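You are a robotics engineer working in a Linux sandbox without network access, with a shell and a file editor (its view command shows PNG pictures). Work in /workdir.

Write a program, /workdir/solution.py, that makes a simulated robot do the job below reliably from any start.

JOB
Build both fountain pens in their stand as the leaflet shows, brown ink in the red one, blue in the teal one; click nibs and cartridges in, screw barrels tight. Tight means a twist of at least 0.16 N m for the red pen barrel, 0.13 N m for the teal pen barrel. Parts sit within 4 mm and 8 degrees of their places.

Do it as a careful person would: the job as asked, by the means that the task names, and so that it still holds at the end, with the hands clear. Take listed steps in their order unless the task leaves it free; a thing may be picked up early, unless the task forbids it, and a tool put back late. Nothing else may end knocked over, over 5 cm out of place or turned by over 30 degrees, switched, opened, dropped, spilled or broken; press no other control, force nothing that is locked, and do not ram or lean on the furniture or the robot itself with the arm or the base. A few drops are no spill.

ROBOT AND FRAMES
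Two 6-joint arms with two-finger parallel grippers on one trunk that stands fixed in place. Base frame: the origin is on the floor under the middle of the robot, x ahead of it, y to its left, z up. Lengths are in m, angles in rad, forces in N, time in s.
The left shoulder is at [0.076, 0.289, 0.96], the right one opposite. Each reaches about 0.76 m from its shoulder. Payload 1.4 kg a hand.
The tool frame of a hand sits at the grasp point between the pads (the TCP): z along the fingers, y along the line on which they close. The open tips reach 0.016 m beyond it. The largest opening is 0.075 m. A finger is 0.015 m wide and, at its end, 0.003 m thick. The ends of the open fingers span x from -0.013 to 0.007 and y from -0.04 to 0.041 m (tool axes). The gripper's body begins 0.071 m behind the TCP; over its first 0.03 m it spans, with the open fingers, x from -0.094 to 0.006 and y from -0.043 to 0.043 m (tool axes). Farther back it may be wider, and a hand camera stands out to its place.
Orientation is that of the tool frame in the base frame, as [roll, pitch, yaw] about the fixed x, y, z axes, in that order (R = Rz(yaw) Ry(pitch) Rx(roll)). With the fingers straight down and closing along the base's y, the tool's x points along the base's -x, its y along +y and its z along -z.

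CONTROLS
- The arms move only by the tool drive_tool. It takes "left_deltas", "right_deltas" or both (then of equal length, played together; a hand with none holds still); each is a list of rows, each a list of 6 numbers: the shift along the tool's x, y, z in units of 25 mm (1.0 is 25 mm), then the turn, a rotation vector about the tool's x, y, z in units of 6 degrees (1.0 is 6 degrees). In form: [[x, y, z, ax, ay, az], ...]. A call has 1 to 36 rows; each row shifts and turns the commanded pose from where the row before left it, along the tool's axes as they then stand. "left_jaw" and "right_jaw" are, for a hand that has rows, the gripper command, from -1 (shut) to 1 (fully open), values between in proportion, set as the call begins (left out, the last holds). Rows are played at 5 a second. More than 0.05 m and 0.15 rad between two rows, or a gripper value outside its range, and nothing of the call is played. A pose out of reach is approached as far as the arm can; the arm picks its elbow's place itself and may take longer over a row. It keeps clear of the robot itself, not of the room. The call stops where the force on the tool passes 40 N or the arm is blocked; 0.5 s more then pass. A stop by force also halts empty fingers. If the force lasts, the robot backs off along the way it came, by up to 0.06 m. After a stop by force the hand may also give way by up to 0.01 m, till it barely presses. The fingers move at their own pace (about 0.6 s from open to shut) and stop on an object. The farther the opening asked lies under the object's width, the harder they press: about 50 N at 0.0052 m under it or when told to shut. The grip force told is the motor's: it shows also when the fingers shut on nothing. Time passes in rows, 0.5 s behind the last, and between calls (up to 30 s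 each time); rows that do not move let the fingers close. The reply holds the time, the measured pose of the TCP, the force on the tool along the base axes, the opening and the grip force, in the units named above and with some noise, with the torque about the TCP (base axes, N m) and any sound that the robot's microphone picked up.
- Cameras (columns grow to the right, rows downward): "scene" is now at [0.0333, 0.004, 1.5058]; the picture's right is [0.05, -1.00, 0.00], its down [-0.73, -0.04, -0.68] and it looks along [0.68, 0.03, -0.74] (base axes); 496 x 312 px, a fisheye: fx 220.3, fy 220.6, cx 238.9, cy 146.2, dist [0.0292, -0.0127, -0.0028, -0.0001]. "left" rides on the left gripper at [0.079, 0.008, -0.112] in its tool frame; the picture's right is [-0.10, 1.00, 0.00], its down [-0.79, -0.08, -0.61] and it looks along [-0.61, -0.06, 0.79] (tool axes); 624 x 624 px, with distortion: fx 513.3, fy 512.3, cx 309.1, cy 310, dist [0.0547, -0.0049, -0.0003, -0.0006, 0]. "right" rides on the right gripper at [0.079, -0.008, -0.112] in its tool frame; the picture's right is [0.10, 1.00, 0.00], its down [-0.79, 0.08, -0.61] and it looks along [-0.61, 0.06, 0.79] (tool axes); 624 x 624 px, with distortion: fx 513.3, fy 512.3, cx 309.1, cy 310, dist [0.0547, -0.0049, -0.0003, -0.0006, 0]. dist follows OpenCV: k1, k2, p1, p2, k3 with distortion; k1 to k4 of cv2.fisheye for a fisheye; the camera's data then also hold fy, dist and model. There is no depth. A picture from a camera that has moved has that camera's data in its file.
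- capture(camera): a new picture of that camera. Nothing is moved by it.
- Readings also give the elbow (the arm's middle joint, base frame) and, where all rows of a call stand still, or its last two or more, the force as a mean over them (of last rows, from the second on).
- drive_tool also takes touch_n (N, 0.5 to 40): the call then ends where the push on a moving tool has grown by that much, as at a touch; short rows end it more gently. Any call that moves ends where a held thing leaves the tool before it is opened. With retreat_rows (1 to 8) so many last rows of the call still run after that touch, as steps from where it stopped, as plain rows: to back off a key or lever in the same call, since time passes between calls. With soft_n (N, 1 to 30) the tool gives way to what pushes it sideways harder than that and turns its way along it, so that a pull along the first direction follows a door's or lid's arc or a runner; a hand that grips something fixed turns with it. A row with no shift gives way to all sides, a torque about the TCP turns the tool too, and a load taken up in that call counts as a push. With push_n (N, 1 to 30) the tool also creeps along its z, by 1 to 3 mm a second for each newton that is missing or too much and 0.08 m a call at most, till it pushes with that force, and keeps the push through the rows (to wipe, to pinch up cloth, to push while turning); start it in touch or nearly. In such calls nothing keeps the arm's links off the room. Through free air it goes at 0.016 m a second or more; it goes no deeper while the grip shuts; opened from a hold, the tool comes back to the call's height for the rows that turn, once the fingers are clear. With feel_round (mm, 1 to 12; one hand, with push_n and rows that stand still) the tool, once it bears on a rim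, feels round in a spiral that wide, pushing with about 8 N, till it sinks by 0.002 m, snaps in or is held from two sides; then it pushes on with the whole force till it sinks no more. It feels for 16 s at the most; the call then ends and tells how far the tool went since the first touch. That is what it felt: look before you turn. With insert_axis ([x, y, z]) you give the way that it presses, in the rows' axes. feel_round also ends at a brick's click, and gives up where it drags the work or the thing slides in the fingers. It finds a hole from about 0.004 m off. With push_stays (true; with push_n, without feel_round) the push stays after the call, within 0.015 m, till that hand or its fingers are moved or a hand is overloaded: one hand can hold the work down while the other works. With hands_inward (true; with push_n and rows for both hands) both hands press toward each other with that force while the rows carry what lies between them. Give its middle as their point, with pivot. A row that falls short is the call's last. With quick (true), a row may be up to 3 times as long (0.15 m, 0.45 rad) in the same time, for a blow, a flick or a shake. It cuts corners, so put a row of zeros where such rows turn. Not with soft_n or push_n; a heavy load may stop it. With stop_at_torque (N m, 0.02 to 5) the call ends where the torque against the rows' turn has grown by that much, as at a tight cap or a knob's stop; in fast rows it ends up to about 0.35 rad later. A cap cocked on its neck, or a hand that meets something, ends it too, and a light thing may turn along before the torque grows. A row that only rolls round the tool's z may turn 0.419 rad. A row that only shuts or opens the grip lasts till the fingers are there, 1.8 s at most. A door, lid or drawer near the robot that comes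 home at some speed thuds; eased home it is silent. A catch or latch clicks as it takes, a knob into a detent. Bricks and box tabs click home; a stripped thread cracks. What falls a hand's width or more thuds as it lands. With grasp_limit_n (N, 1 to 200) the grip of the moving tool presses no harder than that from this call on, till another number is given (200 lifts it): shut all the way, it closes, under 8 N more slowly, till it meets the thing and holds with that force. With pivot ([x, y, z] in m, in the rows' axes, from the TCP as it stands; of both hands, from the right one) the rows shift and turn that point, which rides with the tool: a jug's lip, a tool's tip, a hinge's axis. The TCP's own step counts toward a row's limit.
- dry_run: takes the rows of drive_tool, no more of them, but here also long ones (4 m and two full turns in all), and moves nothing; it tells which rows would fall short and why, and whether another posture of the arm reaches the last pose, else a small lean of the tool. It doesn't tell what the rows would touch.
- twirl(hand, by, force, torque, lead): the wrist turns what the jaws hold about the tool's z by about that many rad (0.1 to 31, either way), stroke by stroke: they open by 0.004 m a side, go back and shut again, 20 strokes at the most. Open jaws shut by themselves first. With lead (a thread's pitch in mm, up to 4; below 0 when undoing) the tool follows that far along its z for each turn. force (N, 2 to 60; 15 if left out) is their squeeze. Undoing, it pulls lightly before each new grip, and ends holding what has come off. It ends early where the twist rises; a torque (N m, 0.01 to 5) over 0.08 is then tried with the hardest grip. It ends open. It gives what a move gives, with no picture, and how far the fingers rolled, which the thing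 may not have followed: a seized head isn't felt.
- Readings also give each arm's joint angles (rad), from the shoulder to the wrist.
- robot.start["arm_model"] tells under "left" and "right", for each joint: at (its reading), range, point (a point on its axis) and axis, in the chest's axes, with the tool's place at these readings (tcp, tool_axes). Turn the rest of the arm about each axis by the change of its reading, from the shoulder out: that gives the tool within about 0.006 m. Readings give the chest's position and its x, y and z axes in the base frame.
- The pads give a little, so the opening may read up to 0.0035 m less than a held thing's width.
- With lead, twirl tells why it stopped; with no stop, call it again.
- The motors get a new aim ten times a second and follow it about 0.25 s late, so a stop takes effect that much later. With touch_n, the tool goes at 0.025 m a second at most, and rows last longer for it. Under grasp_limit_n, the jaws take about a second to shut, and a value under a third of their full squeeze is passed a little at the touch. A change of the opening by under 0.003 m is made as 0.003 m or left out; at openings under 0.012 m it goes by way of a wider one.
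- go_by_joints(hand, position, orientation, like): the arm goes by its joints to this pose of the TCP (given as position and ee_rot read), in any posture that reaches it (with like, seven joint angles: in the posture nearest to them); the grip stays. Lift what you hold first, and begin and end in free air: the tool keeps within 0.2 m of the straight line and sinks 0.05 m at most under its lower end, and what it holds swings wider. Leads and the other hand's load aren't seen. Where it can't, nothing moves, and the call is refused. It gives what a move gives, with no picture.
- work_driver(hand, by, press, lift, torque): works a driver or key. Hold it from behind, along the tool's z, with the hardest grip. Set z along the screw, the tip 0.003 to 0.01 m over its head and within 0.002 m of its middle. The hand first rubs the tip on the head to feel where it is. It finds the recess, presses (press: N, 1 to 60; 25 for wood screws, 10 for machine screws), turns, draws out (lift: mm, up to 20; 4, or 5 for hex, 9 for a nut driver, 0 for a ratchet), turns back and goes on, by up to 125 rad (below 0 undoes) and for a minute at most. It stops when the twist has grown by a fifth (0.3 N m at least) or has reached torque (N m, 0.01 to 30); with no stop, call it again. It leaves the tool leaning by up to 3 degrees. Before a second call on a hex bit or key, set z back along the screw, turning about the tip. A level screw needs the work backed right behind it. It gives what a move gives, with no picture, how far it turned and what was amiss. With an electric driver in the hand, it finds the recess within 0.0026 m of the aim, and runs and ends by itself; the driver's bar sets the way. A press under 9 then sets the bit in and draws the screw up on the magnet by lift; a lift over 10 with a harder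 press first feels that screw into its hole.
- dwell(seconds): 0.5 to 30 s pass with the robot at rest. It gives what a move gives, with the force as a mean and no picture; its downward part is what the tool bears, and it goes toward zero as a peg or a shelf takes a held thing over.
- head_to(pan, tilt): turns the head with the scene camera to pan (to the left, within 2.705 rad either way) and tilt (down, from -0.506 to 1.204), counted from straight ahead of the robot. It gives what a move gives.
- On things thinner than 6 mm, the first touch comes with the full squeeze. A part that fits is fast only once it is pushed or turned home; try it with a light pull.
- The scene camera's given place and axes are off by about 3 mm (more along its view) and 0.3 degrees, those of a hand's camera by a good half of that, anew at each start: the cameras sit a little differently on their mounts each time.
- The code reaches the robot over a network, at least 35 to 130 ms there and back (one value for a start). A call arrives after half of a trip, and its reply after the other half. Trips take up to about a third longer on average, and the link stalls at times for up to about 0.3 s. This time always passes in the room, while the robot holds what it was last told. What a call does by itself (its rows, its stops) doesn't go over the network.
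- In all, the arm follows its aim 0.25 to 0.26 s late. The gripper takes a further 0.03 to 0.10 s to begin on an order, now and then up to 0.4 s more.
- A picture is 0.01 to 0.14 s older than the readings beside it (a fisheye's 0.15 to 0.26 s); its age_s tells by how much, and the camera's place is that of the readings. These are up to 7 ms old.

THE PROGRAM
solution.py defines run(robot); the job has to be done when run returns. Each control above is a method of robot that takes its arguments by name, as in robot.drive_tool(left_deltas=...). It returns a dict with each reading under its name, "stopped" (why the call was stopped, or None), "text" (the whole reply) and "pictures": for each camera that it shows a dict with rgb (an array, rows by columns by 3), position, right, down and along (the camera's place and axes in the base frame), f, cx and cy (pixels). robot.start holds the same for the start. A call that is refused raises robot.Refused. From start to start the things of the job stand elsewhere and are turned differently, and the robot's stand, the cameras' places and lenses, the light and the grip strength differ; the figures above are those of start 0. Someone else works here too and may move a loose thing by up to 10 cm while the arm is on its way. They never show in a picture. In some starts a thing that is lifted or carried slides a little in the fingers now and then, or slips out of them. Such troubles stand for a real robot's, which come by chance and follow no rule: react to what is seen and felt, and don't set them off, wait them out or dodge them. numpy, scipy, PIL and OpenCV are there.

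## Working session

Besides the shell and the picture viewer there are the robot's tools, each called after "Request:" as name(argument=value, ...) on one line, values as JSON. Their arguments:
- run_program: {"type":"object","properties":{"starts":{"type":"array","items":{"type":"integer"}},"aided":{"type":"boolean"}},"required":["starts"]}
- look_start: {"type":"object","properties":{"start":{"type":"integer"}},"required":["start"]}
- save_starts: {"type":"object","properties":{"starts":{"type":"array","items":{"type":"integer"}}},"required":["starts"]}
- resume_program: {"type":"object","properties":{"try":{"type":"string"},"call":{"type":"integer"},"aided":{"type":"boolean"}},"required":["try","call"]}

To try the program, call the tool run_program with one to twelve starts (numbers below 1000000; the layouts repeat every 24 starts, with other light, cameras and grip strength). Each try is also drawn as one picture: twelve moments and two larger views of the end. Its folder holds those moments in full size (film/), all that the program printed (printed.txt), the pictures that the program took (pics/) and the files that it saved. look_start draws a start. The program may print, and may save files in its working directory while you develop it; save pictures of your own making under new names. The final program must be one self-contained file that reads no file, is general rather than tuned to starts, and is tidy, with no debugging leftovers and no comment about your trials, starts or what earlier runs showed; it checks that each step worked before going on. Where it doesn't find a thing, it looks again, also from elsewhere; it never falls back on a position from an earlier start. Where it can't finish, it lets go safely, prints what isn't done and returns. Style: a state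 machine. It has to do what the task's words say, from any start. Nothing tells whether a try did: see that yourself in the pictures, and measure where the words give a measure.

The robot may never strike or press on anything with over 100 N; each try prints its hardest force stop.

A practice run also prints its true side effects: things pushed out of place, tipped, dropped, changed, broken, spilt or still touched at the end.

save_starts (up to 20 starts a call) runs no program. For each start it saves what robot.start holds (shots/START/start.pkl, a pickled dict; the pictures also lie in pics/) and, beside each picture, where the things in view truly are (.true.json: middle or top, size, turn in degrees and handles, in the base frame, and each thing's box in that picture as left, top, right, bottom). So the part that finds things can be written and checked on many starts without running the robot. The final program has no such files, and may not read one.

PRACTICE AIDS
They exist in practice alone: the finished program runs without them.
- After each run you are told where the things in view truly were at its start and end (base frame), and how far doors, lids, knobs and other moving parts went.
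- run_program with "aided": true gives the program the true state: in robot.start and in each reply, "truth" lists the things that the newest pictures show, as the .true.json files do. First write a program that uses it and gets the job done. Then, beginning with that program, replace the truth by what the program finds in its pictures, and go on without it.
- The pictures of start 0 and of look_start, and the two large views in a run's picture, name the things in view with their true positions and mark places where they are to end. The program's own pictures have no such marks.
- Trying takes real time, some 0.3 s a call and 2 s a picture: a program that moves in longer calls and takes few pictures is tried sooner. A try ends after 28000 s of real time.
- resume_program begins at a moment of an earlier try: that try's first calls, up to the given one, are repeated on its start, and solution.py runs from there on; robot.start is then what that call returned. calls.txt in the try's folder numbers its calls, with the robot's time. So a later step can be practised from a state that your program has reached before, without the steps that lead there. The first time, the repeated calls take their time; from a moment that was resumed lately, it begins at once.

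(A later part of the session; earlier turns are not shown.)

View /workdir/dev/m.png

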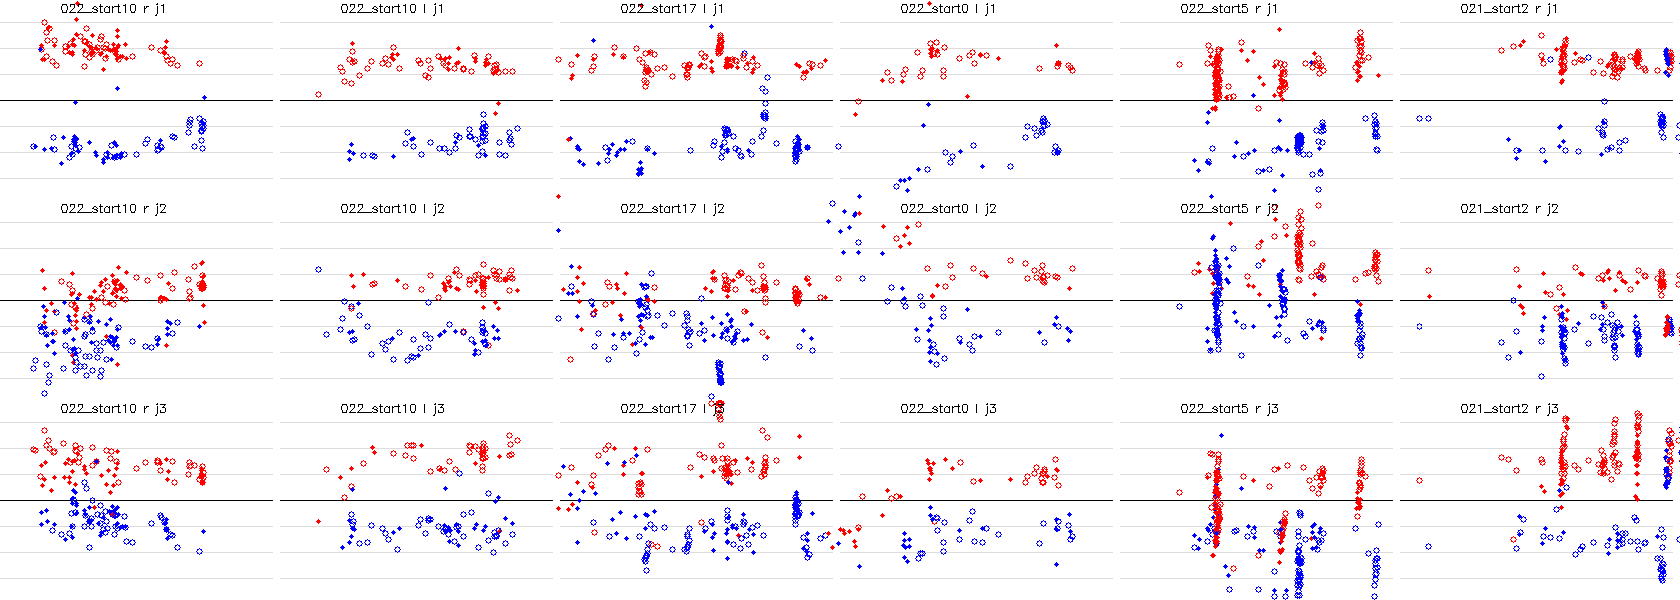

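```bash
cd /workdir/dev; wc -l src/*; cat src/e_rig.py
```

```text
   189 src/a_geom.py
   185 src/b1_shapes.py
    71 src/b2_parts.py
   136 src/c_vision.py
   447 src/d_world.py
   245 src/e_rig.py
   184 src/f1_plan.py
    50 src/f2_kinds.py
   144 src/g_find.py
   266 src/h_grips.py
   125 src/i_bench.py
   525 src/j_job.py
  2567 total
# ---------------------------------------------------------------------------------------------
# Driving the arms
# ---------------------------------------------------------------------------------------------

STIFFNESS = np.array([80.0, 80.0, 80.0, 10.0, 10.0, 10.0])
FRICTION_BAND = np.array([0.35, 1.5, 1.0, 1.2, 0.92, 0.78]) * DEG
FRICTION_BIAS = np.array([0, -0.25, -0.2, 0, 0, 0]) * DEG
JOINT_SCATTER = np.array([0.06, 0.1, 0.16, 0.3, 0.12, 0.2]) * DEG
TRUST = np.array([0.7, 0.7, 0.6, 0.3, 0.5, 0.3])
FULL_GAP = 0.075
FULL_SQUEEZE = 200
REST_ROW = [0.0] * 6


class Trouble(Exception):
    """A step did not work out."""


class Servo:
    """One arm's commanded joints. A joint moves only once its aim leads it by enough to beat its
    friction; that lead is learnt for both ways."""

    def __init__(self, hand, q):
        self.hand, self.aim = hand, q.copy()
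        self.forth, self.back = FRICTION_BIAS + FRICTION_BAND, FRICTION_BIAS - FRICTION_BAND

    def load(self, q):
        """The friction of the shoulder and of the elbow grows with the weight on them."""
        _, points, axes = arm_chain(self.hand, q)
        lever = np.abs(np.cross(axes[1:3], points[4] - points[1:3])[:, 2])
        return np.r_[1, (lever + 0.04) / [0.39, 0.29], 1, 1, 1]

    def lead(self, q, way=0):
        return self.load(q) * np.where(way > 0, self.forth, np.where(way < 0, self.back, (self.forth + self.back) / 2))

    def aims_along(self, q, path):
        """Aims that draw the joints from q through the path, and the way that each joint goes last."""
        lead, way, aims = self.aim - q, np.zeros(6), []
        for goal in path:
            moving = np.abs(goal - q) > 0.015 * DEG
            way = np.where(moving, np.sign(goal - q), way)
            wanted = np.where(moving, self.lead(goal, way), lead)
            if not aims and np.abs(wanted - lead).max() > 0.3 * DEG:
                aims.append(q + lead + 0.9 * (wanted - lead))
            q, lead = np.where(moving, goal, q), wanted
            aims.append(q + lead)
        return aims, way

    def learn(self, before, after, way):
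        stuck = np.abs(after - before) < 0.03 * DEG
        surprise = (self.aim - after + way * stuck * 0.04 * DEG - self.lead(after, way)) / self.load(after)
        change = np.abs(way) * np.clip(surprise, -DEG, DEG) * np.where(stuck, 1, TRUST)
        shared = np.clip(norm(after - before) / (8 * DEG), 0, 0.5)
        self.forth = self.forth + change * np.where(way > 0, 1, shared)
        self.back = self.back + change * np.where(way < 0, 1, shared)
        width = np.clip(self.forth - self.back, 1.2 * FRICTION_BAND, 3.2 * FRICTION_BAND)
        self.forth, self.back = (np.where(way < 0, self.back + width, self.forth),
                                 np.where(way < 0, self.back, self.forth - width))

    def rows(self, aims):
        """The rows of drive_tool that lead through these aims."""
        rows = []
        for aim in aims:
            aim = np.clip(aim, JOINT_LOW + 0.02, JOINT_HIGH - 0.01)
            start, end = forward(self.hand, self.aim), forward(self.hand, aim)
            count = int(max(norm(end.p - start.p) / 0.035, np.abs(aim - self.aim).sum() / 0.14)) + 1
            for share in np.arange(1, count + 1) / count:
                end = forward(self.hand, self.aim + share * (aim - self.aim))
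                step = start.inv() @ end
                rows.append(np.r_[step.p / 0.025, vec_of(step.R) / (6 * DEG)].tolist())
                start = end
            self.aim = aim
        return rows


class Rig:
    """The robot, kept in step with the filter."""

    def __init__(self, robot):
        self.robot = robot
        start = robot.start
        pictures = {hand: start["pictures"].get(hand) or robot.capture(camera=hand)["pictures"][hand] for hand in HANDS}
        views = [View(hand, pictures[hand]) for hand in HANDS]
        self.world = World({view.camera: self.read_pose(start, view.camera).inv() @ view.given for view in views})
        self.reply = None
        self.sounds = ""
        self.take(start)
        for view in views:
            self.world.sight_fingers(view)
        self.servos = {hand: Servo(hand, self.joints(hand)) for hand in HANDS}
        self.aim_unsure = set(HANDS)

    # Readings

    @staticmethod
    def read_pose(reply, hand):
        return Pose(Rotation.from_euler("xyz", reply[hand + "_ee_rot"]).as_matrix(), reply[hand + "_position"])

    def joints(self, hand):
        return self.world.arms[hand].q

    def gap(self, hand):
        return self.world.arms[hand].gap

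    def force(self, hand):
        return np.array(self.reply[hand + "_ft_force"])

    def pressed(self, hand):
        """Whether the force on the tool is more than the joints' friction explains."""
        return self.force(hand)[2] > 8 or norm(self.force(hand)) > 14

    def twist_on(self, hand, line):
        """The torque on the tool about the z axis of a pose."""
        lever = self.world.tool(hand).p - line.p
        return (self.reply[hand + "_torque"] + np.cross(lever, self.force(hand))) @ line.axis

    def take(self, reply):
        self.reply = reply
        self.sounds += str(reply.get("heard") or "")
        for hand in HANDS:
            self.take_joints(hand, np.delete(reply[hand + "_joint angles"], 2), self.read_pose(reply, hand))
            self.world.arms[hand].gap = reply[hand + "_finger_gap"]
        return reply

    def take_joints(self, hand, q, pose):
        """The joint angles are told coarsely; the tool's pose refines them."""
        tool = forward(hand, q)
        weight = np.array([6, 6, 6, 1, 1, 1])
        J = jacobian(hand, q, tool.p) * weight[:, None]
        left = np.r_[pose.p - tool.p, vec_of(pose.R @ tool.R.T)] * weight
        self.world.joints_read(hand, q + np.linalg.solve(J.T @ J + 0.1 * np.eye(6), J.T @ left))

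    def picture(self, camera):
        view = View(camera, self.robot.capture(camera=camera)["pictures"][camera])
        if camera in HANDS:
            self.take_joints(camera, self.joints(camera), view.given @ self.world.arms[camera].mount.inv())
            self.world.sight_fingers(view)
        return view

    def head_picture(self, pan, tilt):
        self.take(self.robot.head_to(pan=pan, tilt=tilt))
        return self.picture("scene")

    # Moves

    def send(self, hand, aims, gap=None, squeeze=FULL_SQUEEZE, wait=0, rest=1):
        """Plays the aims between rows of waiting and of rest; the fingers start for `gap` at once."""
        servo = self.servos[hand]
        rows = [REST_ROW] * wait + servo.rows(aims) + [REST_ROW] * rest
        options = {}
        if gap is not None:
            options = {hand + "_jaw": float(np.clip(2 * gap / FULL_GAP - 1, -1, 1)), "grasp_limit_n": squeeze}
        for first in range(0, len(rows), 36):
            reply = self.take(self.robot.drive_tool(**{hand + "_deltas": rows[first:first + 36]}, **options))
            if reply["stopped"]:
                servo.aim = self.joints(hand).copy()
                self.aim_unsure.add(hand)
                raise Trouble(f"the {hand} arm was stopped ({reply['stopped']})")

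    def follow(self, hand, path, free=True, **options):
        """Draws the joint readings through the path; in free air the friction is learnt on the way."""
        servo, before = self.servos[hand], self.joints(hand)
        aims, way = servo.aims_along(before, path)
        self.send(hand, aims, **options)
        if free and np.abs(self.joints(hand) - path[-1]).max() > 4 * DEG:
            self.relax(hand)
            raise Trouble(f"the {hand} arm does not follow")
        if free and not self.pressed(hand):
            servo.learn(before, self.joints(hand), way)

    def readings_for(self, hand, tools):
        path = [self.world.arms[hand].read_joints(tool) for tool in tools]
        if any(joint_margin(q) < 0 for q in path):
            raise Trouble(f"the {hand} arm does not reach that far")
        return path

    def slide(self, hand, goal, **options):
        """Goes straight to a true tool pose."""
        start = self.world.tool(hand)
        count = int(max(norm(goal.p - start.p), 0.1 * norm(vec_of(start.R.T @ goal.R))) / 0.008) + 1
        tools = [start.toward(goal, (i + 1) / count) for i in range(count)]
        self.follow(hand, self.readings_for(hand, tools), **options)

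    def travel(self, hand, goal, **options):
        """Goes round everything to a true tool pose; False if there is no way."""
        q = self.world.arms[hand].read_joints(goal)
        gap = max(self.gap(hand), options.get("gap") or 0)
        route = plan_route(Room(self.world, hand), q, gap) if joint_margin(q) > 0 else None
        if route:
            self.follow(hand, route, **options)
        return bool(route)

    def park(self, hand):
        goal = self.world.arms[hand].tool(parked(hand))
        if norm(self.world.tool(hand).p - goal.p) > 0.04 and not self.travel(hand, goal):
            raise Trouble(f"the {hand} arm has no free way back")
        if hand in self.aim_unsure:
            aim = forward(hand, self.servos[hand].aim)
            angles = Rotation.from_matrix(aim.R).as_euler("xyz")
            with contextlib.suppress(self.robot.Refused):
                self.take(self.robot.go_by_joints(hand=hand, position=aim.p.tolist(), orientation=angles.tolist(),
                                                  like=self.reply[hand + "_joint angles"]))
                self.servos[hand] = Servo(hand, self.servos[hand].aim)
                self.aim_unsure.remove(hand)

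    def miss(self, hand, goal, point):
        """The shift of a point in the tool's frame, and the turn, that are left to the goal."""
        tool = self.world.tool(hand)
        return goal @ point - tool @ point, vec_of(goal.R @ tool.R.T)

    def settle(self, hand, goal, tolerance, point=(0, 0, 0), slack=(UP, 1.0), tries=5):
        """Brings a point of the tool to its place in the goal pose, and tells how far off it stays. Along the
        direction in `slack` it may be that many times further off. Each joint that moves adds its own scatter,
        so as few move as will do."""
        direction, times = slack
        weight = np.diag([1, 1, 1, 0.04, 0.04, 0.04])
        weight[:3, :3] -= (1 - 1 / times) * np.outer(direction, direction)
        for attempt in range(tries + 1):
            wanted = weight @ np.concatenate(self.miss(hand, goal, point))
            if norm(wanted) < tolerance * (1 + 0.1 * attempt) or attempt == tries or (attempt and self.pressed(hand)):
                return norm(wanted)
            q, arm = self.joints(hand), self.world.arms[hand]
            J = weight @ jacobian(hand, arm.true_joints(q), self.world.tool(hand) @ point)
            used = np.array(list(itertools.product((0, 1), repeat=6))[1:])
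            normal = J.T @ J * used[:, None] * used[..., None] + 1e-6 * np.eye(6)
            steps = np.linalg.solve(normal, (J.T @ wanted * used)[..., None])[..., 0]
            cost = norm(steps @ J.T - wanted) ** 2 + used @ (norm(J.T) * JOINT_SCATTER) ** 2
            self.follow(hand, [q + steps[cost.argmin()]], rest=2)

    def jaw(self, hand, gap, squeeze=FULL_SQUEEZE):
        self.send(hand, [], gap, squeeze, rest=2 if squeeze == FULL_SQUEEZE else 6)

    def relax(self, hand):
        """Takes the strain out of the arm, so that it does not jump when the fingers open."""
        self.send(hand, [self.joints(hand) + self.servos[hand].lead(self.joints(hand))])

    def load_lead(self, hand, q, point, force):
        """How far the aims must lead for the tool to bear with a force on a point of it."""
        true = self.world.arms[hand].true_joints(q)
        return jacobian(hand, true, forward(hand, true) @ point)[:3].T @ force / STIFFNESS

    def bearing_aim(self, hand, goal, point, force):
        """The aim at which the tool, stopped at the goal on its way down, bears on a point with this force."""
        q, above = self.readings_for(hand, [goal, goal.shifted(5 * MM * UP)])
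        return q + self.servos[hand].lead(q, np.sign(q - above) * np.any(force)) + self.load_lead(hand, q, point, force)
```

```bash
cd /workdir/dev; cat src/j_job.py
```

```text
# ---------------------------------------------------------------------------------------------
# The job
# ---------------------------------------------------------------------------------------------

HEAD_VIEWS = ((0.0, 1.0), (0.25, 1.15), (-0.25, 0.85), (0.5, 0.9), (-0.5, 1.1))
MOST_TROUBLES = 9
PRESS_FORCES = (5, 9, 13, 16, 19, 22, 25, 28, 31)
MOST_LEAD = 0.105
TIGHT = {RED: 0.16, TEAL: 0.13}
MOST_TURNS = 6


class Job:
    """The state machine. Each state does one step, checks it, and returns the next state."""

    def __init__(self, robot):
        self.rig = Rig(robot)
        self.world = self.rig.world
        self.bench = Bench(self.world)
        self.part = self.view = self.screwing = None
        self.last_seen = {}
        self.troubles = 0

    def run(self):
        state = self.survey
        while state:
            try:
                state = state()
            except Trouble as trouble:
                print(f"{self.part.name if self.part else 'table'}: {trouble}")
                self.troubles += 1
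                if self.part:
                    self.part.troubles += 1
                state = None if state == self.finish else self.recover if self.troubles < 4 * MOST_TROUBLES else self.finish
        self.report()

    # States

    def survey(self):
        """Takes the arms out of the way and finds the big things."""
        for hand in sorted(HANDS, key=lambda hand: self.world.tool(hand).p[0]):
            self.rig.park(hand)
        for pan, tilt in HEAD_VIEWS:
            if self.bench.survey(self.rig.head_picture(pan, tilt)):
                break
        if self.bench.overview is None:
            raise Trouble("the stand, the holders and the leaflet are not all to be seen")
        for part in self.bench.parts:
            if part.parent is None and (part.local is not None or part.kind is NIB):
                self.lose(part)
                self.bench.find_lying(self.bench.overview, part)
        return self.choose

    def choose(self):
        """Takes the parts in the leaflet's order; within a step, the farther pen comes first."""
        kinds = (CAP, NIB, INK, BARREL)
        parts = sorted(self.bench.parts, key=lambda part: (kinds.index(part.kind), -self.socket(part)[0]))
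        due = [part for part in parts if not part.done and max(part.troubles, self.troubles / 3) < MOST_TROUBLES
               and all(other.done for other in parts[:parts.index(part)] if other.cap is part.cap)]
        held = [part for part in parts if part.held]
        self.part = (held + due + [None])[0]
        if self.part is None:
            return self.finish
        if self.part.held:
            return self.insert if self.part in due else self.lay
        if self.part.local is None:
            return self.find
        return self.check if self.part.parent is self.part.base else self.pick

    def find(self):
        """Looks for a part whose place is not known: with the head, then with the hands, all over the table."""
        part, world, bench = self.part, self.world, self.bench
        for pan, tilt in HEAD_VIEWS[1:3]:
            if bench.find_lying(self.rig.head_picture(pan, tilt), part) and part.troubles % 3 != 2:
                return self.pick
            world.forget(part)
        places = [part.place(world).along(part.shape.length / 2)]
        places += [world.pose(part.holder) @ part.kind.slot.along(0.03)] if part.holder else []
        spots = bench.search_spots()
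        places += list(spots[np.argsort(norm(spots - self.last_seen.get(part, places[0])))])
        for place in places:
            hand = min(HANDS, key=lambda hand: norm(place - arm_base(hand)))
            if self.watch(hand, place[None], lambda sight: -sight[2], distances=(0.27, 0.33)):
                if bench.find_standing(self.view, part) or bench.find_lying(self.view, part):
                    return self.choose
        part.troubles += 3
        raise Trouble("it is nowhere to be seen")

    def pick(self):
        part = self.part
        grip = self.choose_grip(part)
        self.approach(part, grip)
        if part.parent is None:
            better = self.choose_grip(part, like=grip)
            if better is not grip:
                self.approach(part, better)
            grip = better
        self.close_in(part, grip)
        self.grab(part, grip)
        self.lift(part)
        return self.insert

    def insert(self):
        """Lines the held part up over its base, with the other hand's camera as a second eye, and lowers it in."""
        part, world, rig = self.part, self.world, self.rig
        hand, kind, helper = part.parent, part.kind, OTHER[part.parent]
        score, spin = placing_spin(world, hand, part, part.local)
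        if not np.isfinite(score):
            return self.lay

        def tool(rise):
            lifted = 0 if kind is CAP else part.cap.offset(world)[2]
            return carrying(part.local, part.place(world, rise - lifted), spin)

        self.go(hand, tool(kind.entry + SEAT_ROOM), tool(kind.lowered))
        self.allow_slip(part)
        seen = self.look(hand)
        mouth = part.place(world, kind.entry).p
        own_sight = unit((mouth - world.tool(hand) @ world.arms[hand].mount.p) * LEVEL)
        targets = np.array([mouth, world.pose(part).p, world.pose(part).along(kind.reach - 10 * MM)])
        if not self.watch(helper, targets, lambda sight: side_view(sight, own_sight)):
            raise Trouble("the other hand finds no place to watch from")
        if not (seen.get(part.base) or self.seen.get(part.base)):
            raise Trouble(f"the {part.base.name} is not where it was")
        for attempt in range(5):
            for height in (7 * MM, 3.5 * MM):
                rig.slide(hand, tool(kind.entry + height), free=attempt == 0)
                self.allow_slip(part, 0.3)
                if attempt:
                    self.allow_sway(part, DEG, lift=4 * MM)
                self.look(hand)
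                if not self.look(helper).get(part):
                    raise Trouble("it is not to be seen in the fingers")
                if part.has_entered(world):
                    break
                rig.settle(hand, tool(kind.entry + height), height / 5, part.local.p, (UP, 4), tries=4)
            rig.slide(hand, tool(kind.lowered), free=False)
            self.allow_contact(part)
            self.allow_sway(part, 2.5 * DEG)
            self.look(helper)
            print("lowered", part.offset(world) / MM, self.seen.get(part), self.seen.get(part.base))
            if part.has_entered(world):
                break
        else:
            raise Trouble("it does not find its way in")
        if kind is INK:
            return self.press
        self.release(part)
        return self.check

    def check(self):
        """Looks at a part in its base, and tells what it still needs."""
        part, world = self.part, self.world
        middle = part.place(world).along(part.shape.length - 0.015)
        seen = any([self.look(hand).get(part) for hand in HANDS if self.sees(hand, middle)])
        for hand in sorted(HANDS, key=lambda hand: norm(middle - arm_base(hand))):
            if not seen and self.watch(hand, middle + np.outer([-0.015, 0.015], UP), side_view):
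                seen = self.seen.get(part)
        if not seen:
            self.lose(part)
            raise Trouble("it is not in its place")
        rise = part.offset(world)[2]
        print("check", part.name, part.offset(world) / MM)
        if part.kind is BARREL and not part.tight:
            return self.hold
        if part.kind is BARREL and rise > 2.6 * MM:
            part.tight = False
            raise Trouble("it is tight, but not down")
        if rise > 3 * MM or (part.kind in (NIB, INK) and not part.clicked):
            return self.press
        part.done = True
        self.bench.put_in_base(part, 0.0, 0.1 * MM)
        print(f"The {part.name} is in.")
        return self.choose

    def press(self):
        """Presses a part straight down, harder step by step, till it clicks."""
        part, world, rig = self.part, self.world, self.rig
        if not part.held:
            grips = pressing_grips(world, part)
            if not grips:
                raise Trouble("there is no grip to press it with")
            grip = grips[int(part.troubles) % min(3, len(grips))]
            self.approach(part, grip)
            self.close_in(part, grip)
            self.grab(part, grip)
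        hand, point = part.parent, part.local.along(part.kind.entry)
        tool = world.tool(hand)
        goal = tool.turned(rot_between(world.pose(part).axis, UP), tool @ point)
        goal = goal.shifted(np.r_[self.socket(part)[:2], part.place(world, part.kind.entry + part.kind.loose).p[2]] - goal @ point)
        outward = unit((goal.p - arm_base(hand)) * LEVEL)
        rig.sounds, pressed = "", 0
        for force in PRESS_FORCES[:2] if part.kind is CAP else PRESS_FORCES:
            aims = [rig.bearing_aim(hand, goal, point, force * (share * outward - UP)) for share in (0, 0.1, 0.2, 0.3)]
            aims = [aim for aim in aims if norm(world.arms[hand].tool(aim).p - goal.p) < MOST_LEAD + 0.012]
            if not aims or "snap" in rig.sounds:
                break
            rig.send(hand, aims[:1], rest=2)
            pressed = force
            print("press", force, rig.force(hand), rig.sounds)
        part.clicked = "snap" in rig.sounds
        rig.send(hand, [rig.bearing_aim(hand, goal, point, share * pressed * -UP) for share in (0.4, 0)], rest=2)
        if part.kind is NIB and not part.clicked:
            part.clicked = self.holds_fast(part)
        self.release(part, 0.0 if part.clicked else None)
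        if part.kind is not CAP and not part.clicked:
            raise Trouble(f"it did not click under {pressed} N")
        part.troubles += part.kind is CAP
        return self.check

    def hold(self):
        """One hand takes the cap, so that the pen does not turn along with its barrel."""
        barrel, world, rig = self.part, self.world, self.rig
        plans = screwing_plans(world, barrel.cap)
        if not plans:
            raise Trouble("there is no room for both hands")
        self.screwing = plan = plans[min(3 * int(barrel.troubles), len(plans) - 1)]
        print("plan", plan.hold.hand, plan.hold.tilt / DEG, plan.hold.spin / DEG, plan.hold.height, plan.turn.tilt / DEG, plan.turn.spin / DEG, plan.turn.height, plan.angle / DEG)
        rig.park(plan.turn.hand)
        self.approach(barrel.cap, plan.hold, TURN_GAP)
        self.close_in(barrel.cap, plan.hold, TURN_GAP)
        self.shut_on(barrel.cap, plan.hold.hand)
        world.doubt(barrel.cap, 1.5 * DEG * LEVEL, 0)
        return self.reach

    def reach(self):
        """The other hand goes round the barrel. An empty stroke tells what the joints' friction reads as."""
        barrel, plan, hand = self.part, self.screwing, self.screwing.turn.hand
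        self.approach(barrel, plan.turn, TURN_GAP, alone=False)
        self.close_in(barrel, plan.turn, TURN_GAP)
        self.rig.follow(hand, self.rig.readings_for(hand, plan.stroke(self.world.pose(barrel))), rest=3)
        plan.idle_twist = self.twist()
        self.look(hand)
        return self.turn

    def turn(self):
        """One stroke. The fingers slip on the barrel before they overdo it; they squeeze harder once it is down."""
        barrel, world, rig, plan = self.part, self.world, self.rig, self.screwing
        hand, pen = plan.turn.hand, world.pose(barrel)
        rig.follow(hand, rig.readings_for(hand, plan.stroke(pen)[::-1]), gap=TURN_GAP, wait=3)
        world.doubt(barrel.cap, 0.4 * DEG * LEVEL, 0)
        world.doubt(barrel, 0, 0.5 * MM * UP)
        if self.look(hand).get(barrel) is False:
            raise Trouble("it is not to be seen between the fingers")
        pen = world.pose(barrel)
        start = plan.stroke(pen)[0]
        rig.settle(hand, start, 1.5 * MM, slack=(UP, 2), tries=2)
        rig.sounds = ""
        self.shut_on(barrel, hand, plan.squeeze)
        upright = Pose(p=np.r_[self.socket(barrel)[:2], pen.p[2] - 3 * MM])
        rig.follow(hand, rig.readings_for(hand, plan.stroke(pen, upright)), free=False, rest=3)
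        plan.felt(self.twist() - plan.idle_twist, TIGHT[barrel.colour])
        print("stroke", len(plan.twists), plan.squeeze, "%.3f" % plan.twists[-1], rig.sounds, barrel.offset(world)[2] / MM, angle_between(pen.axis, UP) / DEG)
        if "crack" in rig.sounds:
            barrel.troubles = MOST_TROUBLES
            raise Trouble("its thread cracked")
        barrel.tight = plan.is_tight(TIGHT[barrel.colour])
        if not barrel.tight and len(plan.twists) * plan.angle > MOST_TURNS * 2 * np.pi:
            raise Trouble("it does not get tight")
        return self.let_go if barrel.tight else self.turn

    def let_go(self):
        barrel, plan = self.part, self.screwing
        print(f"The {barrel.name} took a twist of {max(plan.twists):.2f} N m.")
        for hand in (plan.turn.hand, plan.hold.hand):
            self.rig.relax(hand)
        for hand in (plan.turn.hand, plan.hold.hand):
            self.rig.jaw(hand, TURN_GAP)
            self.back_off(hand)
        self.world.doubt(barrel.cap, 1.5 * DEG * LEVEL, 0)
        self.bench.put_in_base(barrel, 0.0, 2 * MM)
        return self.check

    def lay(self):
        """Lays the held part on a free spot, turned so that it can be taken up in a better grip."""
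        part, world, rig = self.part, self.world, self.rig
        hand = part.parent
        for room in (0.06, 0.045, 0.03):
            poses = laying_poses(world, part, self.bench.free_spots(room))
            if poses:
                break
        else:
            return self.set_down

        def tool(height):
            return carrying(part.local, poses[0].shifted(height * UP), grip_on(part).spin)

        self.go(hand, tool(0.035), tool(0))
        self.allow_slip(part)
        self.look(hand)
        for height in (10, 5, 0, -4):
            if not rig.pressed(hand):
                rig.slide(hand, tool(height * MM), free=height > 5)
        rig.relax(hand)
        pose = world.pose(part)
        rig.jaw(hand, 2 * part.shape.radius + 14 * MM)
        middle = pose.along(part.kind.waist) * LEVEL + (TABLE + part.shape.radius) * UP
        world.put(part, None, lying_pose(middle, part.kind.waist, bearing(pose.axis)), [DEG, DEG, 8 * DEG],
                  5 * MM * LEVEL + 0.3 * MM * UP, part.shape.centre[2])
        self.back_off(hand)
        self.spot_again(hand, part)
        part.troubles += 0.5
        return self.choose

    def set_down(self):
        """Lets go of a part that can be neither put in nor laid level, just over a free spot."""
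        part, hand = self.part, self.part.parent
        part.troubles += 2
        for spot in self.bench.free_spots(0.03):
            R = tool_axes(bearing(spot - arm_base(hand)), 10 * DEG)
            ends = [R @ part.local.along(height) for height in (0, part.shape.length)]
            tool = Pose(R, spot + max(18 * MM, *(4 * MM - end[2] for end in ends)) * UP)
            if self.rig.travel(hand, tool.shifted(0.035 * UP)):
                self.rig.slide(hand, tool, free=False)
                self.rig.jaw(hand, TURN_GAP)
                self.lose(part)
                self.back_off(hand)
                return self.choose
        raise Trouble("there is no place to set it down")

    def recover(self):
        """Frees the fingers of what they are not carrying, backs off and looks at the table anew."""
        for hand in sorted(HANDS, key=lambda hand: -self.world.tool(hand).p[2]):
            part = next((part for part in self.bench.parts if part.parent == hand), None)
            self.rig.relax(hand)
            if part and self.rig.gap(hand) < 2.5 * MM:
                self.lose(part)
            elif part and part.has_entered(self.world):
                self.release(part)
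            elif part:
                self.rig.slide(hand, self.world.tool(hand).shifted(0.03 * UP), free=False)
            elif self.world.tool(hand).p[2] < TABLE + 0.2:
                self.rig.jaw(hand, max(self.rig.gap(hand), TURN_GAP))
                self.back_off(hand)
        return self.survey

    def finish(self):
        for hand in HANDS:
            self.rig.park(hand)

    def report(self):
        missing = [part.name for part in self.bench.parts if not part.done]
        print("Not done: " + ", ".join(missing) if missing else "Both pens are built.")

    # Looking

    def socket(self, part):
        return part.cap.place(self.world).p

    def look(self, hand):
        """Takes a picture with a hand's camera; gives, for each thing that should show, whether it does."""
        for part in self.bench.parts:
            if part.held and self.rig.gap(part.parent) < 2.5 * MM:
                self.lose(part)
                raise Trouble("it slipped out of the fingers")
        self.view = self.rig.picture(hand)
        self.seen = self.world.observe(self.view)
        for part in self.bench.parts:
            if part.held and self.seen.get(part) is False:
                before = self.world.snapshot()
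                self.allow_slip(part, 3)
                self.seen[part] = self.world.refit(self.view, part)
                if not self.seen[part]:
                    self.world.restore(before)
        return self.seen

    def sees(self, hand, point):
        seen_from = (self.world.tool(hand) @ self.world.arms[hand].mount).inv() @ point
        return seen_from[2] < 0.36 and angle_between(seen_from, UP) < 28 * DEG

    def watch(self, hand, targets, merit, **options):
        """Takes a hand's camera to where it sees the target points, and looks; False if it can't get there.
        After troubles it tries other places."""
        whim = 0.3 * min(2, int(self.part.troubles)) * self.world.random.normal(size=3)
        for tool in viewpoints(self.world, hand, targets, lambda sight: merit(sight) + whim @ sight, **options)[:6]:
            if self.rig.travel(hand, tool, gap=FULL_GAP):
                self.look(hand)
                return True
        return False

    def spot_again(self, hand, part):
        """Looks at a part that lies on the table; it may have rolled or been moved."""
        self.lose(part)
        self.look(hand)
        if not self.bench.find_lying(self.view, part):
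            raise Trouble("it is not where it was")

    def lose(self, part):
        if part.local is not None:
            self.last_seen[part] = self.world.pose(part).p
        self.world.forget(part)

    def allow_slip(self, part, amount=1.0):
        self.world.doubt(part, amount * np.array([0.1, 4, 0.1]) * DEG, amount * np.array([2, 0.05, 2]) * MM)

    def allow_sway(self, part, tilt, lift=0.1 * MM):
        """A part may have tilted the pen that it goes into, or drawn it up in its socket."""
        if part.kind is not CAP:
            self.world.put(part.cap, part.cap.base, part.cap.seat, tilt * LEVEL, 0.3 * MM * LEVEL + lift * UP, 12 * MM)

    def allow_contact(self, part):
        self.allow_slip(part, 0.5)
        self.world.shake(part.parent, 2.0)

    # Moving

    def go(self, hand, tool, then, alone=True, **options):
        """Travels to a tool pose; the other arm is parked first if it is in the way there or at the pose after."""
        if alone and not arms_apart(self.world, hand, [tool, then]):
            self.rig.park(OTHER[hand])
        if not self.rig.travel(hand, tool, **options):
            if alone:
                self.rig.park(OTHER[hand])
            if not self.rig.travel(hand, tool, **options):
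                raise Trouble(f"the {hand} arm finds no free way")

    def choose_grip(self, part, like=None):
        """A grip with which the part can be put in, or else laid down anew; `like` is kept while it will do."""
        world, pose = self.world, self.world.pose(part)
        grips = fetching_grips(world, part)
        if not grips and is_lying(pose):
            grips = moving_grips(world, part)
        if not grips:
            raise Trouble("there is no grip on it")
        same = [grip for grip in grips if like and (grip.hand, grip.tilt) == (like.hand, like.tilt)]
        if same and np.isfinite(rate_grips(world, part, [like], [pose], 0.04)[0]):
            return like
        return grips[int(part.troubles) // 2 % min(3, len(grips))]

    def approach(self, part, grip, gap=None, alone=True):
        """Travels to a hand's breadth from the grip, and makes sure that the part is there."""
        world, hand = self.world, grip.hand
        pose = world.pose(part)
        back = 0.06 if joint_margin(world.arms[hand].read_joints(grip.tool(pose, 0.06))) > 0.05 else 0.04
        self.go(hand, grip.tool(pose, back), grip.tool(pose), alone, gap=gap or opening_for(part) + 8 * MM)
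        if part.parent is None:
            return self.spot_again(hand, part)
        block = part.parent if part.parent in self.bench.holders else self.bench.stand
        world.doubt(block, 0.3 * DEG * UP, MM * LEVEL)
        if not any(map(self.look(hand).get, world.family(block))):
            raise Trouble(f"the {block.name} is not where it was")

    def close_in(self, part, grip, gap=None):
        """Brings the open fingers round the part, correcting by sight on the way."""
        world, rig, hand = self.world, self.rig, grip.hand
        lying, seen = part.parent is None, False
        for back, tolerance, slack in ((0.025, 1.8 * MM, 3), (0.005 if lying else 0, 1.2 * MM, 1)):
            rig.slide(hand, grip.tool(world.pose(part), back), gap=gap or opening_for(part))
            seen |= any(map(self.look(hand).get, world.family(part)))
            if not seen:
                if part.troubles >= 2 and not part.done:
                    self.lose(part)
                raise Trouble(f"the {part.name} is not to be seen before the fingers")
            goal = grip.tool(world.pose(part), back)
            if rig.settle(hand, goal, tolerance, slack=(goal.axis, slack)) > 5 * MM:
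                raise Trouble("the fingers do not get to their place")
        if lying and not rig.pressed(hand):
            rig.slide(hand, grip.tool(world.pose(part), -0.003), free=False)

    def shut_on(self, part, hand, squeeze=FULL_SQUEEZE):
        self.rig.jaw(hand, 0, squeeze)
        width = (self.rig.gap(hand) + 1.4 * MM) / (2 * part.shape.radius)
        if not (0.55 < width < 1.4 if part.parent is None else abs(width - 1) * part.shape.radius < 1.2 * MM):
            raise Trouble(f"the {hand} fingers closed to {self.rig.gap(hand) / MM:.1f} mm")

    def grab(self, part, grip):
        world, hand = self.world, grip.hand
        self.shut_on(part, hand)
        part.local = part.local.turned(rot_z(grip.skew), part.local.along(grip.height))
        world.hand_over(part, hand, grip.height)
        world.doubt(part, 3 * DEG, np.array([1, 3, 1.5]) * MM)
        for height in (grip.height - 0.01, grip.height + 0.01):
            world.constrain(part, height, EY, 0, 0.2 * MM)
        world.doubt(part, 0.3 * grip.skew, 0.005 * grip.skew)

    def lift(self, part):
        hand = part.parent
        self.rig.slide(hand, self.world.tool(hand).shifted(0.04 * UP), free=False)
        self.allow_slip(part)
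        self.look(hand)

    def release(self, part, rise=None):
        """Lets go of a part that stands in its base."""
        hand = part.parent
        self.rig.relax(hand)
        self.rig.jaw(hand, 2 * part.shape.radius + 16 * MM)
        self.bench.put_in_base(part, part.kind.loose if rise is None else rise, 4 * MM)
        if part.kind is not CAP:
            self.world.doubt(part.cap, DEG * LEVEL, 0)
        self.back_off(hand)

    def back_off(self, hand):
        tool = self.world.tool(hand)
        for way in (-tool.axis, unit(UP - tool.axis), UP):
            if joint_margin(self.world.arms[hand].read_joints(tool.shifted(0.05 * way))) > 0:
                return self.rig.slide(hand, tool.shifted(0.05 * way), free=False)

    def holds_fast(self, nib):
        """A light pull: a nib section that has clicked in lifts its cap along."""
        world, hand = self.world, nib.parent
        start = world.tool(hand)
        self.rig.slide(hand, start.shifted(0.01 * UP), free=False)
        world.doubt(nib.cap, DEG * LEVEL, 6 * MM * UP)
        self.allow_contact(nib)
        self.watch(OTHER[hand], nib.cap.place(world).p + np.outer([0.04, 0.07], UP), side_view)
        lifted, gap = nib.cap.offset(world)[2], nib.offset(world)[2]
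        print("pull", lifted / MM, gap / MM)
        self.rig.slide(hand, start, free=False)
        self.bench.put_in_base(nib.cap, 0.0, 0.1 * MM)
        return lifted > 4 * MM and gap < 2 * MM

    def twist(self):
        """The twist between the two hands about the pen's axis, as read."""
        pen, plan = self.world.pose(self.part), self.screwing
        return (self.rig.twist_on(plan.turn.hand, pen) - self.rig.twist_on(plan.hold.hand, pen)) / 2


def side_view(sight, other_sight=None):
    """Rates a line of sight: best is one from the side and, if another is given, across that."""
    across = 1 if other_sight is None else norm(np.cross(sight, other_sight))
    return 1.5 * across * (1 - 0.5 * sight[2] ** 2) - 2 * max(0, 0.3 + sight[2])


def run(robot):
    Job(robot).run()
```

```bash
cd /workdir/dev; cat lead.py; cat t7.py; cat cl.py; cat src/a_geom.py | sed -n 95,189p
```

```text
"""lead.py RUN hand a b : joint motion and lead (integrated aim - reading) per call"""
import sys,data,numpy as np
from lib import *
np.set_printoptions(precision=1,suppress=True,linewidth=170,floatmode='fixed',sign=' ')
def series(run,h):
    L,_=data.load(run); L=[l for l in L if l[0]!='note']; out=[]
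    def rq(r):
        q=np.delete(r[h+'_joint angles'],2); pose=Rig.read_pose(r,h); tool=forward(h,q); weight=np.array([6,6,6,1,1,1]); J=jacobian(h,q,tool.p)*weight[:,None]
        return q+np.linalg.solve(J.T@J+.1*np.eye(6),J.T@(np.r_[pose.p-tool.p,vec_of(pose.R@tool.R.T)]*weight))
    q=rq(L[0][2]); aim=forward(h,q)
    for i,(n,k,r) in enumerate(L):
        if n=='go_by_joints' and k['hand']==h: aim=Pose(Rotation.from_euler('xyz',k['orientation']).as_matrix(),k['position'])
        elif n=='drive_tool' and h+'_deltas' in k:
            for row in k[h+'_deltas']: aim=aim@Pose(rot_vec(np.array(row[3:])*6*DEG),np.array(row[:3])*.025)
        else: continue
        q2=rq(r); a=inverse(h,aim)
        out.append((i,q2,q2-q,None if a is None else a-q2,np.array(r[h+'_ft_force']),r)); q=q2
    return out
if __name__=='__main__':
    for i,q,dq,lead,F,r in series(sys.argv[1],sys.argv[2]):
        if int(sys.argv[3])<=i<=int(sys.argv[4]): print(i,'q2 %.0f'%(q[2]/DEG),'dq',dq/DEG,'lead',None if lead is None else lead/DEG,'F',F.round().astype(int),r.get('heard') or '',(r.get('stopped') or '')[:20])
from lead import *
import cv2
runs=[('022_start10','right'),('022_start10','left'),('022_start17','left'),('022_start0','left'),('022_start5','right'),('021_start2','right')]
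W,H=280,200
im=np.full((3*H,len(runs)*W,3),255,np.uint8)
for c,(run,h) in enumerate(runs):
    S=series(run,h)
    for j in (1,2,3):
        y0=(j-1)*H+H//2
        for v in(-3,-2,-1,0,1,2,3): cv2.line(im,(c*W,y0-v*26),(c*W+W-8,y0-v*26),(0,0,0) if v==0 else (220,220,220),1)
        for i,q,dq,lead,F,r in S:
            if lead is None or abs(dq[j])<.25*DEG or r[h+'_finger_gap']<.016 and (F[2]>7): continue
            x=int((q[2]/DEG-25)/110*W); 
            big=abs(dq[j])>3*DEG
            cv2.circle(im,(c*W+x,int(y0-np.clip(lead[j]/DEG,-3.7,3.7)*26)),3 if big else 2,(0,0,255) if dq[j]>0 else (255,0,0),1 if big else -1)
        cv2.putText(im,'%s %s j%d'%(run,h[0],j),(c*W+60,(j-1)*H+12),0,.4,(0,0,0),1)
cv2.imwrite('m.png',im)
"""cl.py RUN a b [hand]: compact list of calls"""
import sys,data,numpy as np
np.set_printoptions(precision=1,suppress=True,linewidth=170)
L,_=data.load(sys.argv[1]); L=[l for l in L if l[0]!='note']
for i in range(int(sys.argv[2]),min(len(L),int(sys.argv[3])+1)):
    n,k,r=L[i]
    if n=='capture': print(i,'cap',k['camera']); continue
    h='left' if 'left_deltas' in k or k.get('hand')=='left' else 'right'
    if len(sys.argv)>4 and h!=sys.argv[4]: continue
    t=r['text']; note=t[:t.find('t:')].strip()[:110] if len(sys.argv)>5 or 'reach' in t or 'short' in t or r.get('stopped') else ''
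    print(i,n[:5],h[0],len(k.get(h+'_deltas',[])),'q',np.degrees(np.delete(r[h+'_joint angles'],2)),'p',(np.array(r[h+'_position'])*1e3).round(),'F',np.array(r[h+'_ft_force']).round(),'g%.1f'%(r[h+'_finger_gap']*1e3),r.get('heard') or '',note)
    def __init__(self, R=None, p=(0, 0, 0)):
        self.R = np.eye(3) if R is None else np.array(R, float)
        self.p = np.array(p, float)

    def __matmul__(self, other):
        if isinstance(other, Pose):
            return Pose(self.R @ other.R, self.R @ other.p + self.p)
        return np.asarray(other, float) @ self.R.T + self.p

    @property
    def axis(self):
        return self.R[:, 2]

    def along(self, z):
        return self.p + z * self.axis

    def inv(self):
        return Pose(self.R.T, -self.R.T @ self.p)

    def shifted(self, v):
        return Pose(self.R, self.p + v)

    def turned(self, R, about):
        return Pose(R @ self.R, about + R @ (self.p - about))

    def toward(self, other, share):
        turn = rot_vec(share * vec_of(self.R.T @ other.R))
        return Pose(self.R @ turn, self.p + share * (other.p - self.p))


def tool_axes(heading, tilt, lean=0.0):
    """Fingers down with the camera behind them, then tilted to point along the heading."""
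    return rot_z(heading) @ rot_x(lean) @ rot_y(np.pi - tilt)


def arm_base(hand):
    return np.array([0.06, 0.3 * SIDE[hand], 0.96])


def arm_chain(hand, q):
    """The tool's pose, and a point and the axis of each joint."""
    s = SIDE[hand]
    R = rot_z(-s * q[0])
    shoulder = arm_base(hand) + 0.02 * R[:, 0]
    pitch = R[:, 1]
    R = R @ rot_y(q[1])
    elbow = shoulder + UPPER_ARM * R[:, 2]
    R = R @ rot_y(q[2] - np.pi / 2)
    knuckle = elbow + R @ FOREARM
    R = R @ rot_y(q[3])
    wrist = knuckle + WRIST_LINK * R[:, 0]
    sway = s * R[:, 2]
    R = R @ rot_z(s * (q[4] - np.pi / 2)) @ rot_x(-s * q[5]) @ rot_y(np.pi / 2)
    points = np.array([arm_base(hand), shoulder, elbow, knuckle, wrist, wrist])
    axes = np.array([-s * UP, pitch, pitch, pitch, sway, -s * R[:, 2]])
    return Pose(R, wrist + R @ WRIST_TO_TCP), points, axes


def forward(hand, q):
    return arm_chain(hand, q)[0]


def jacobian(hand, q, point):
    """Speed of a point that rides on the tool, and the tool's spin, for each joint."""
    _, points, axes = arm_chain(hand, q)
    return np.vstack([np.cross(axes, point - points).T, axes.T])


def inverse(hand, pose):
    """Joint angles for a tool pose, or None if it is too far away."""
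    s = SIDE[hand]
    wrist = pose.p - pose.R @ WRIST_TO_TCP - arm_base(hand)
    yaw = bearing(wrist)
    M = rot_z(-yaw) @ pose.R @ rot_y(-np.pi / 2)
    sway = np.arcsin(np.clip(M[1, 0], -1, 1))
    pitch = np.arctan2(-M[2, 0], M[0, 0])
    N = rot_z(-sway) @ rot_y(-pitch) @ M
    roll = np.arctan2(N[2, 1], N[1, 1])
    r = np.hypot(wrist[0], wrist[1]) - 0.02 - WRIST_LINK * np.cos(pitch)
    z = wrist[2] + WRIST_LINK * np.sin(pitch)
    a, b, d = UPPER_ARM, norm(FOREARM), np.hypot(r, z)
    if not 0.1 < d < a + b - 1e-4:
        return None
    q1 = np.pi / 2 - np.arctan2(z, r) - np.arccos((a * a + d * d - b * b) / (2 * a * d))
    q2 = np.pi - np.arccos((a * a + b * b - d * d) / (2 * a * b)) + np.arctan2(FOREARM[2], FOREARM[0])
    return np.array([-s * yaw, q1, q2, pitch - q1 - q2 + np.pi / 2, np.pi / 2 + s * sway, -s * roll])


def joint_margin(q):
    """How far the joints are from their nearest end; a straight elbow counts as one."""
    if q is None:
        return -1.0
    return min((q - JOINT_LOW).min(), (JOINT_HIGH - q).min(), 0.5 * (q[2] - JOINT_LOW[2]))
```

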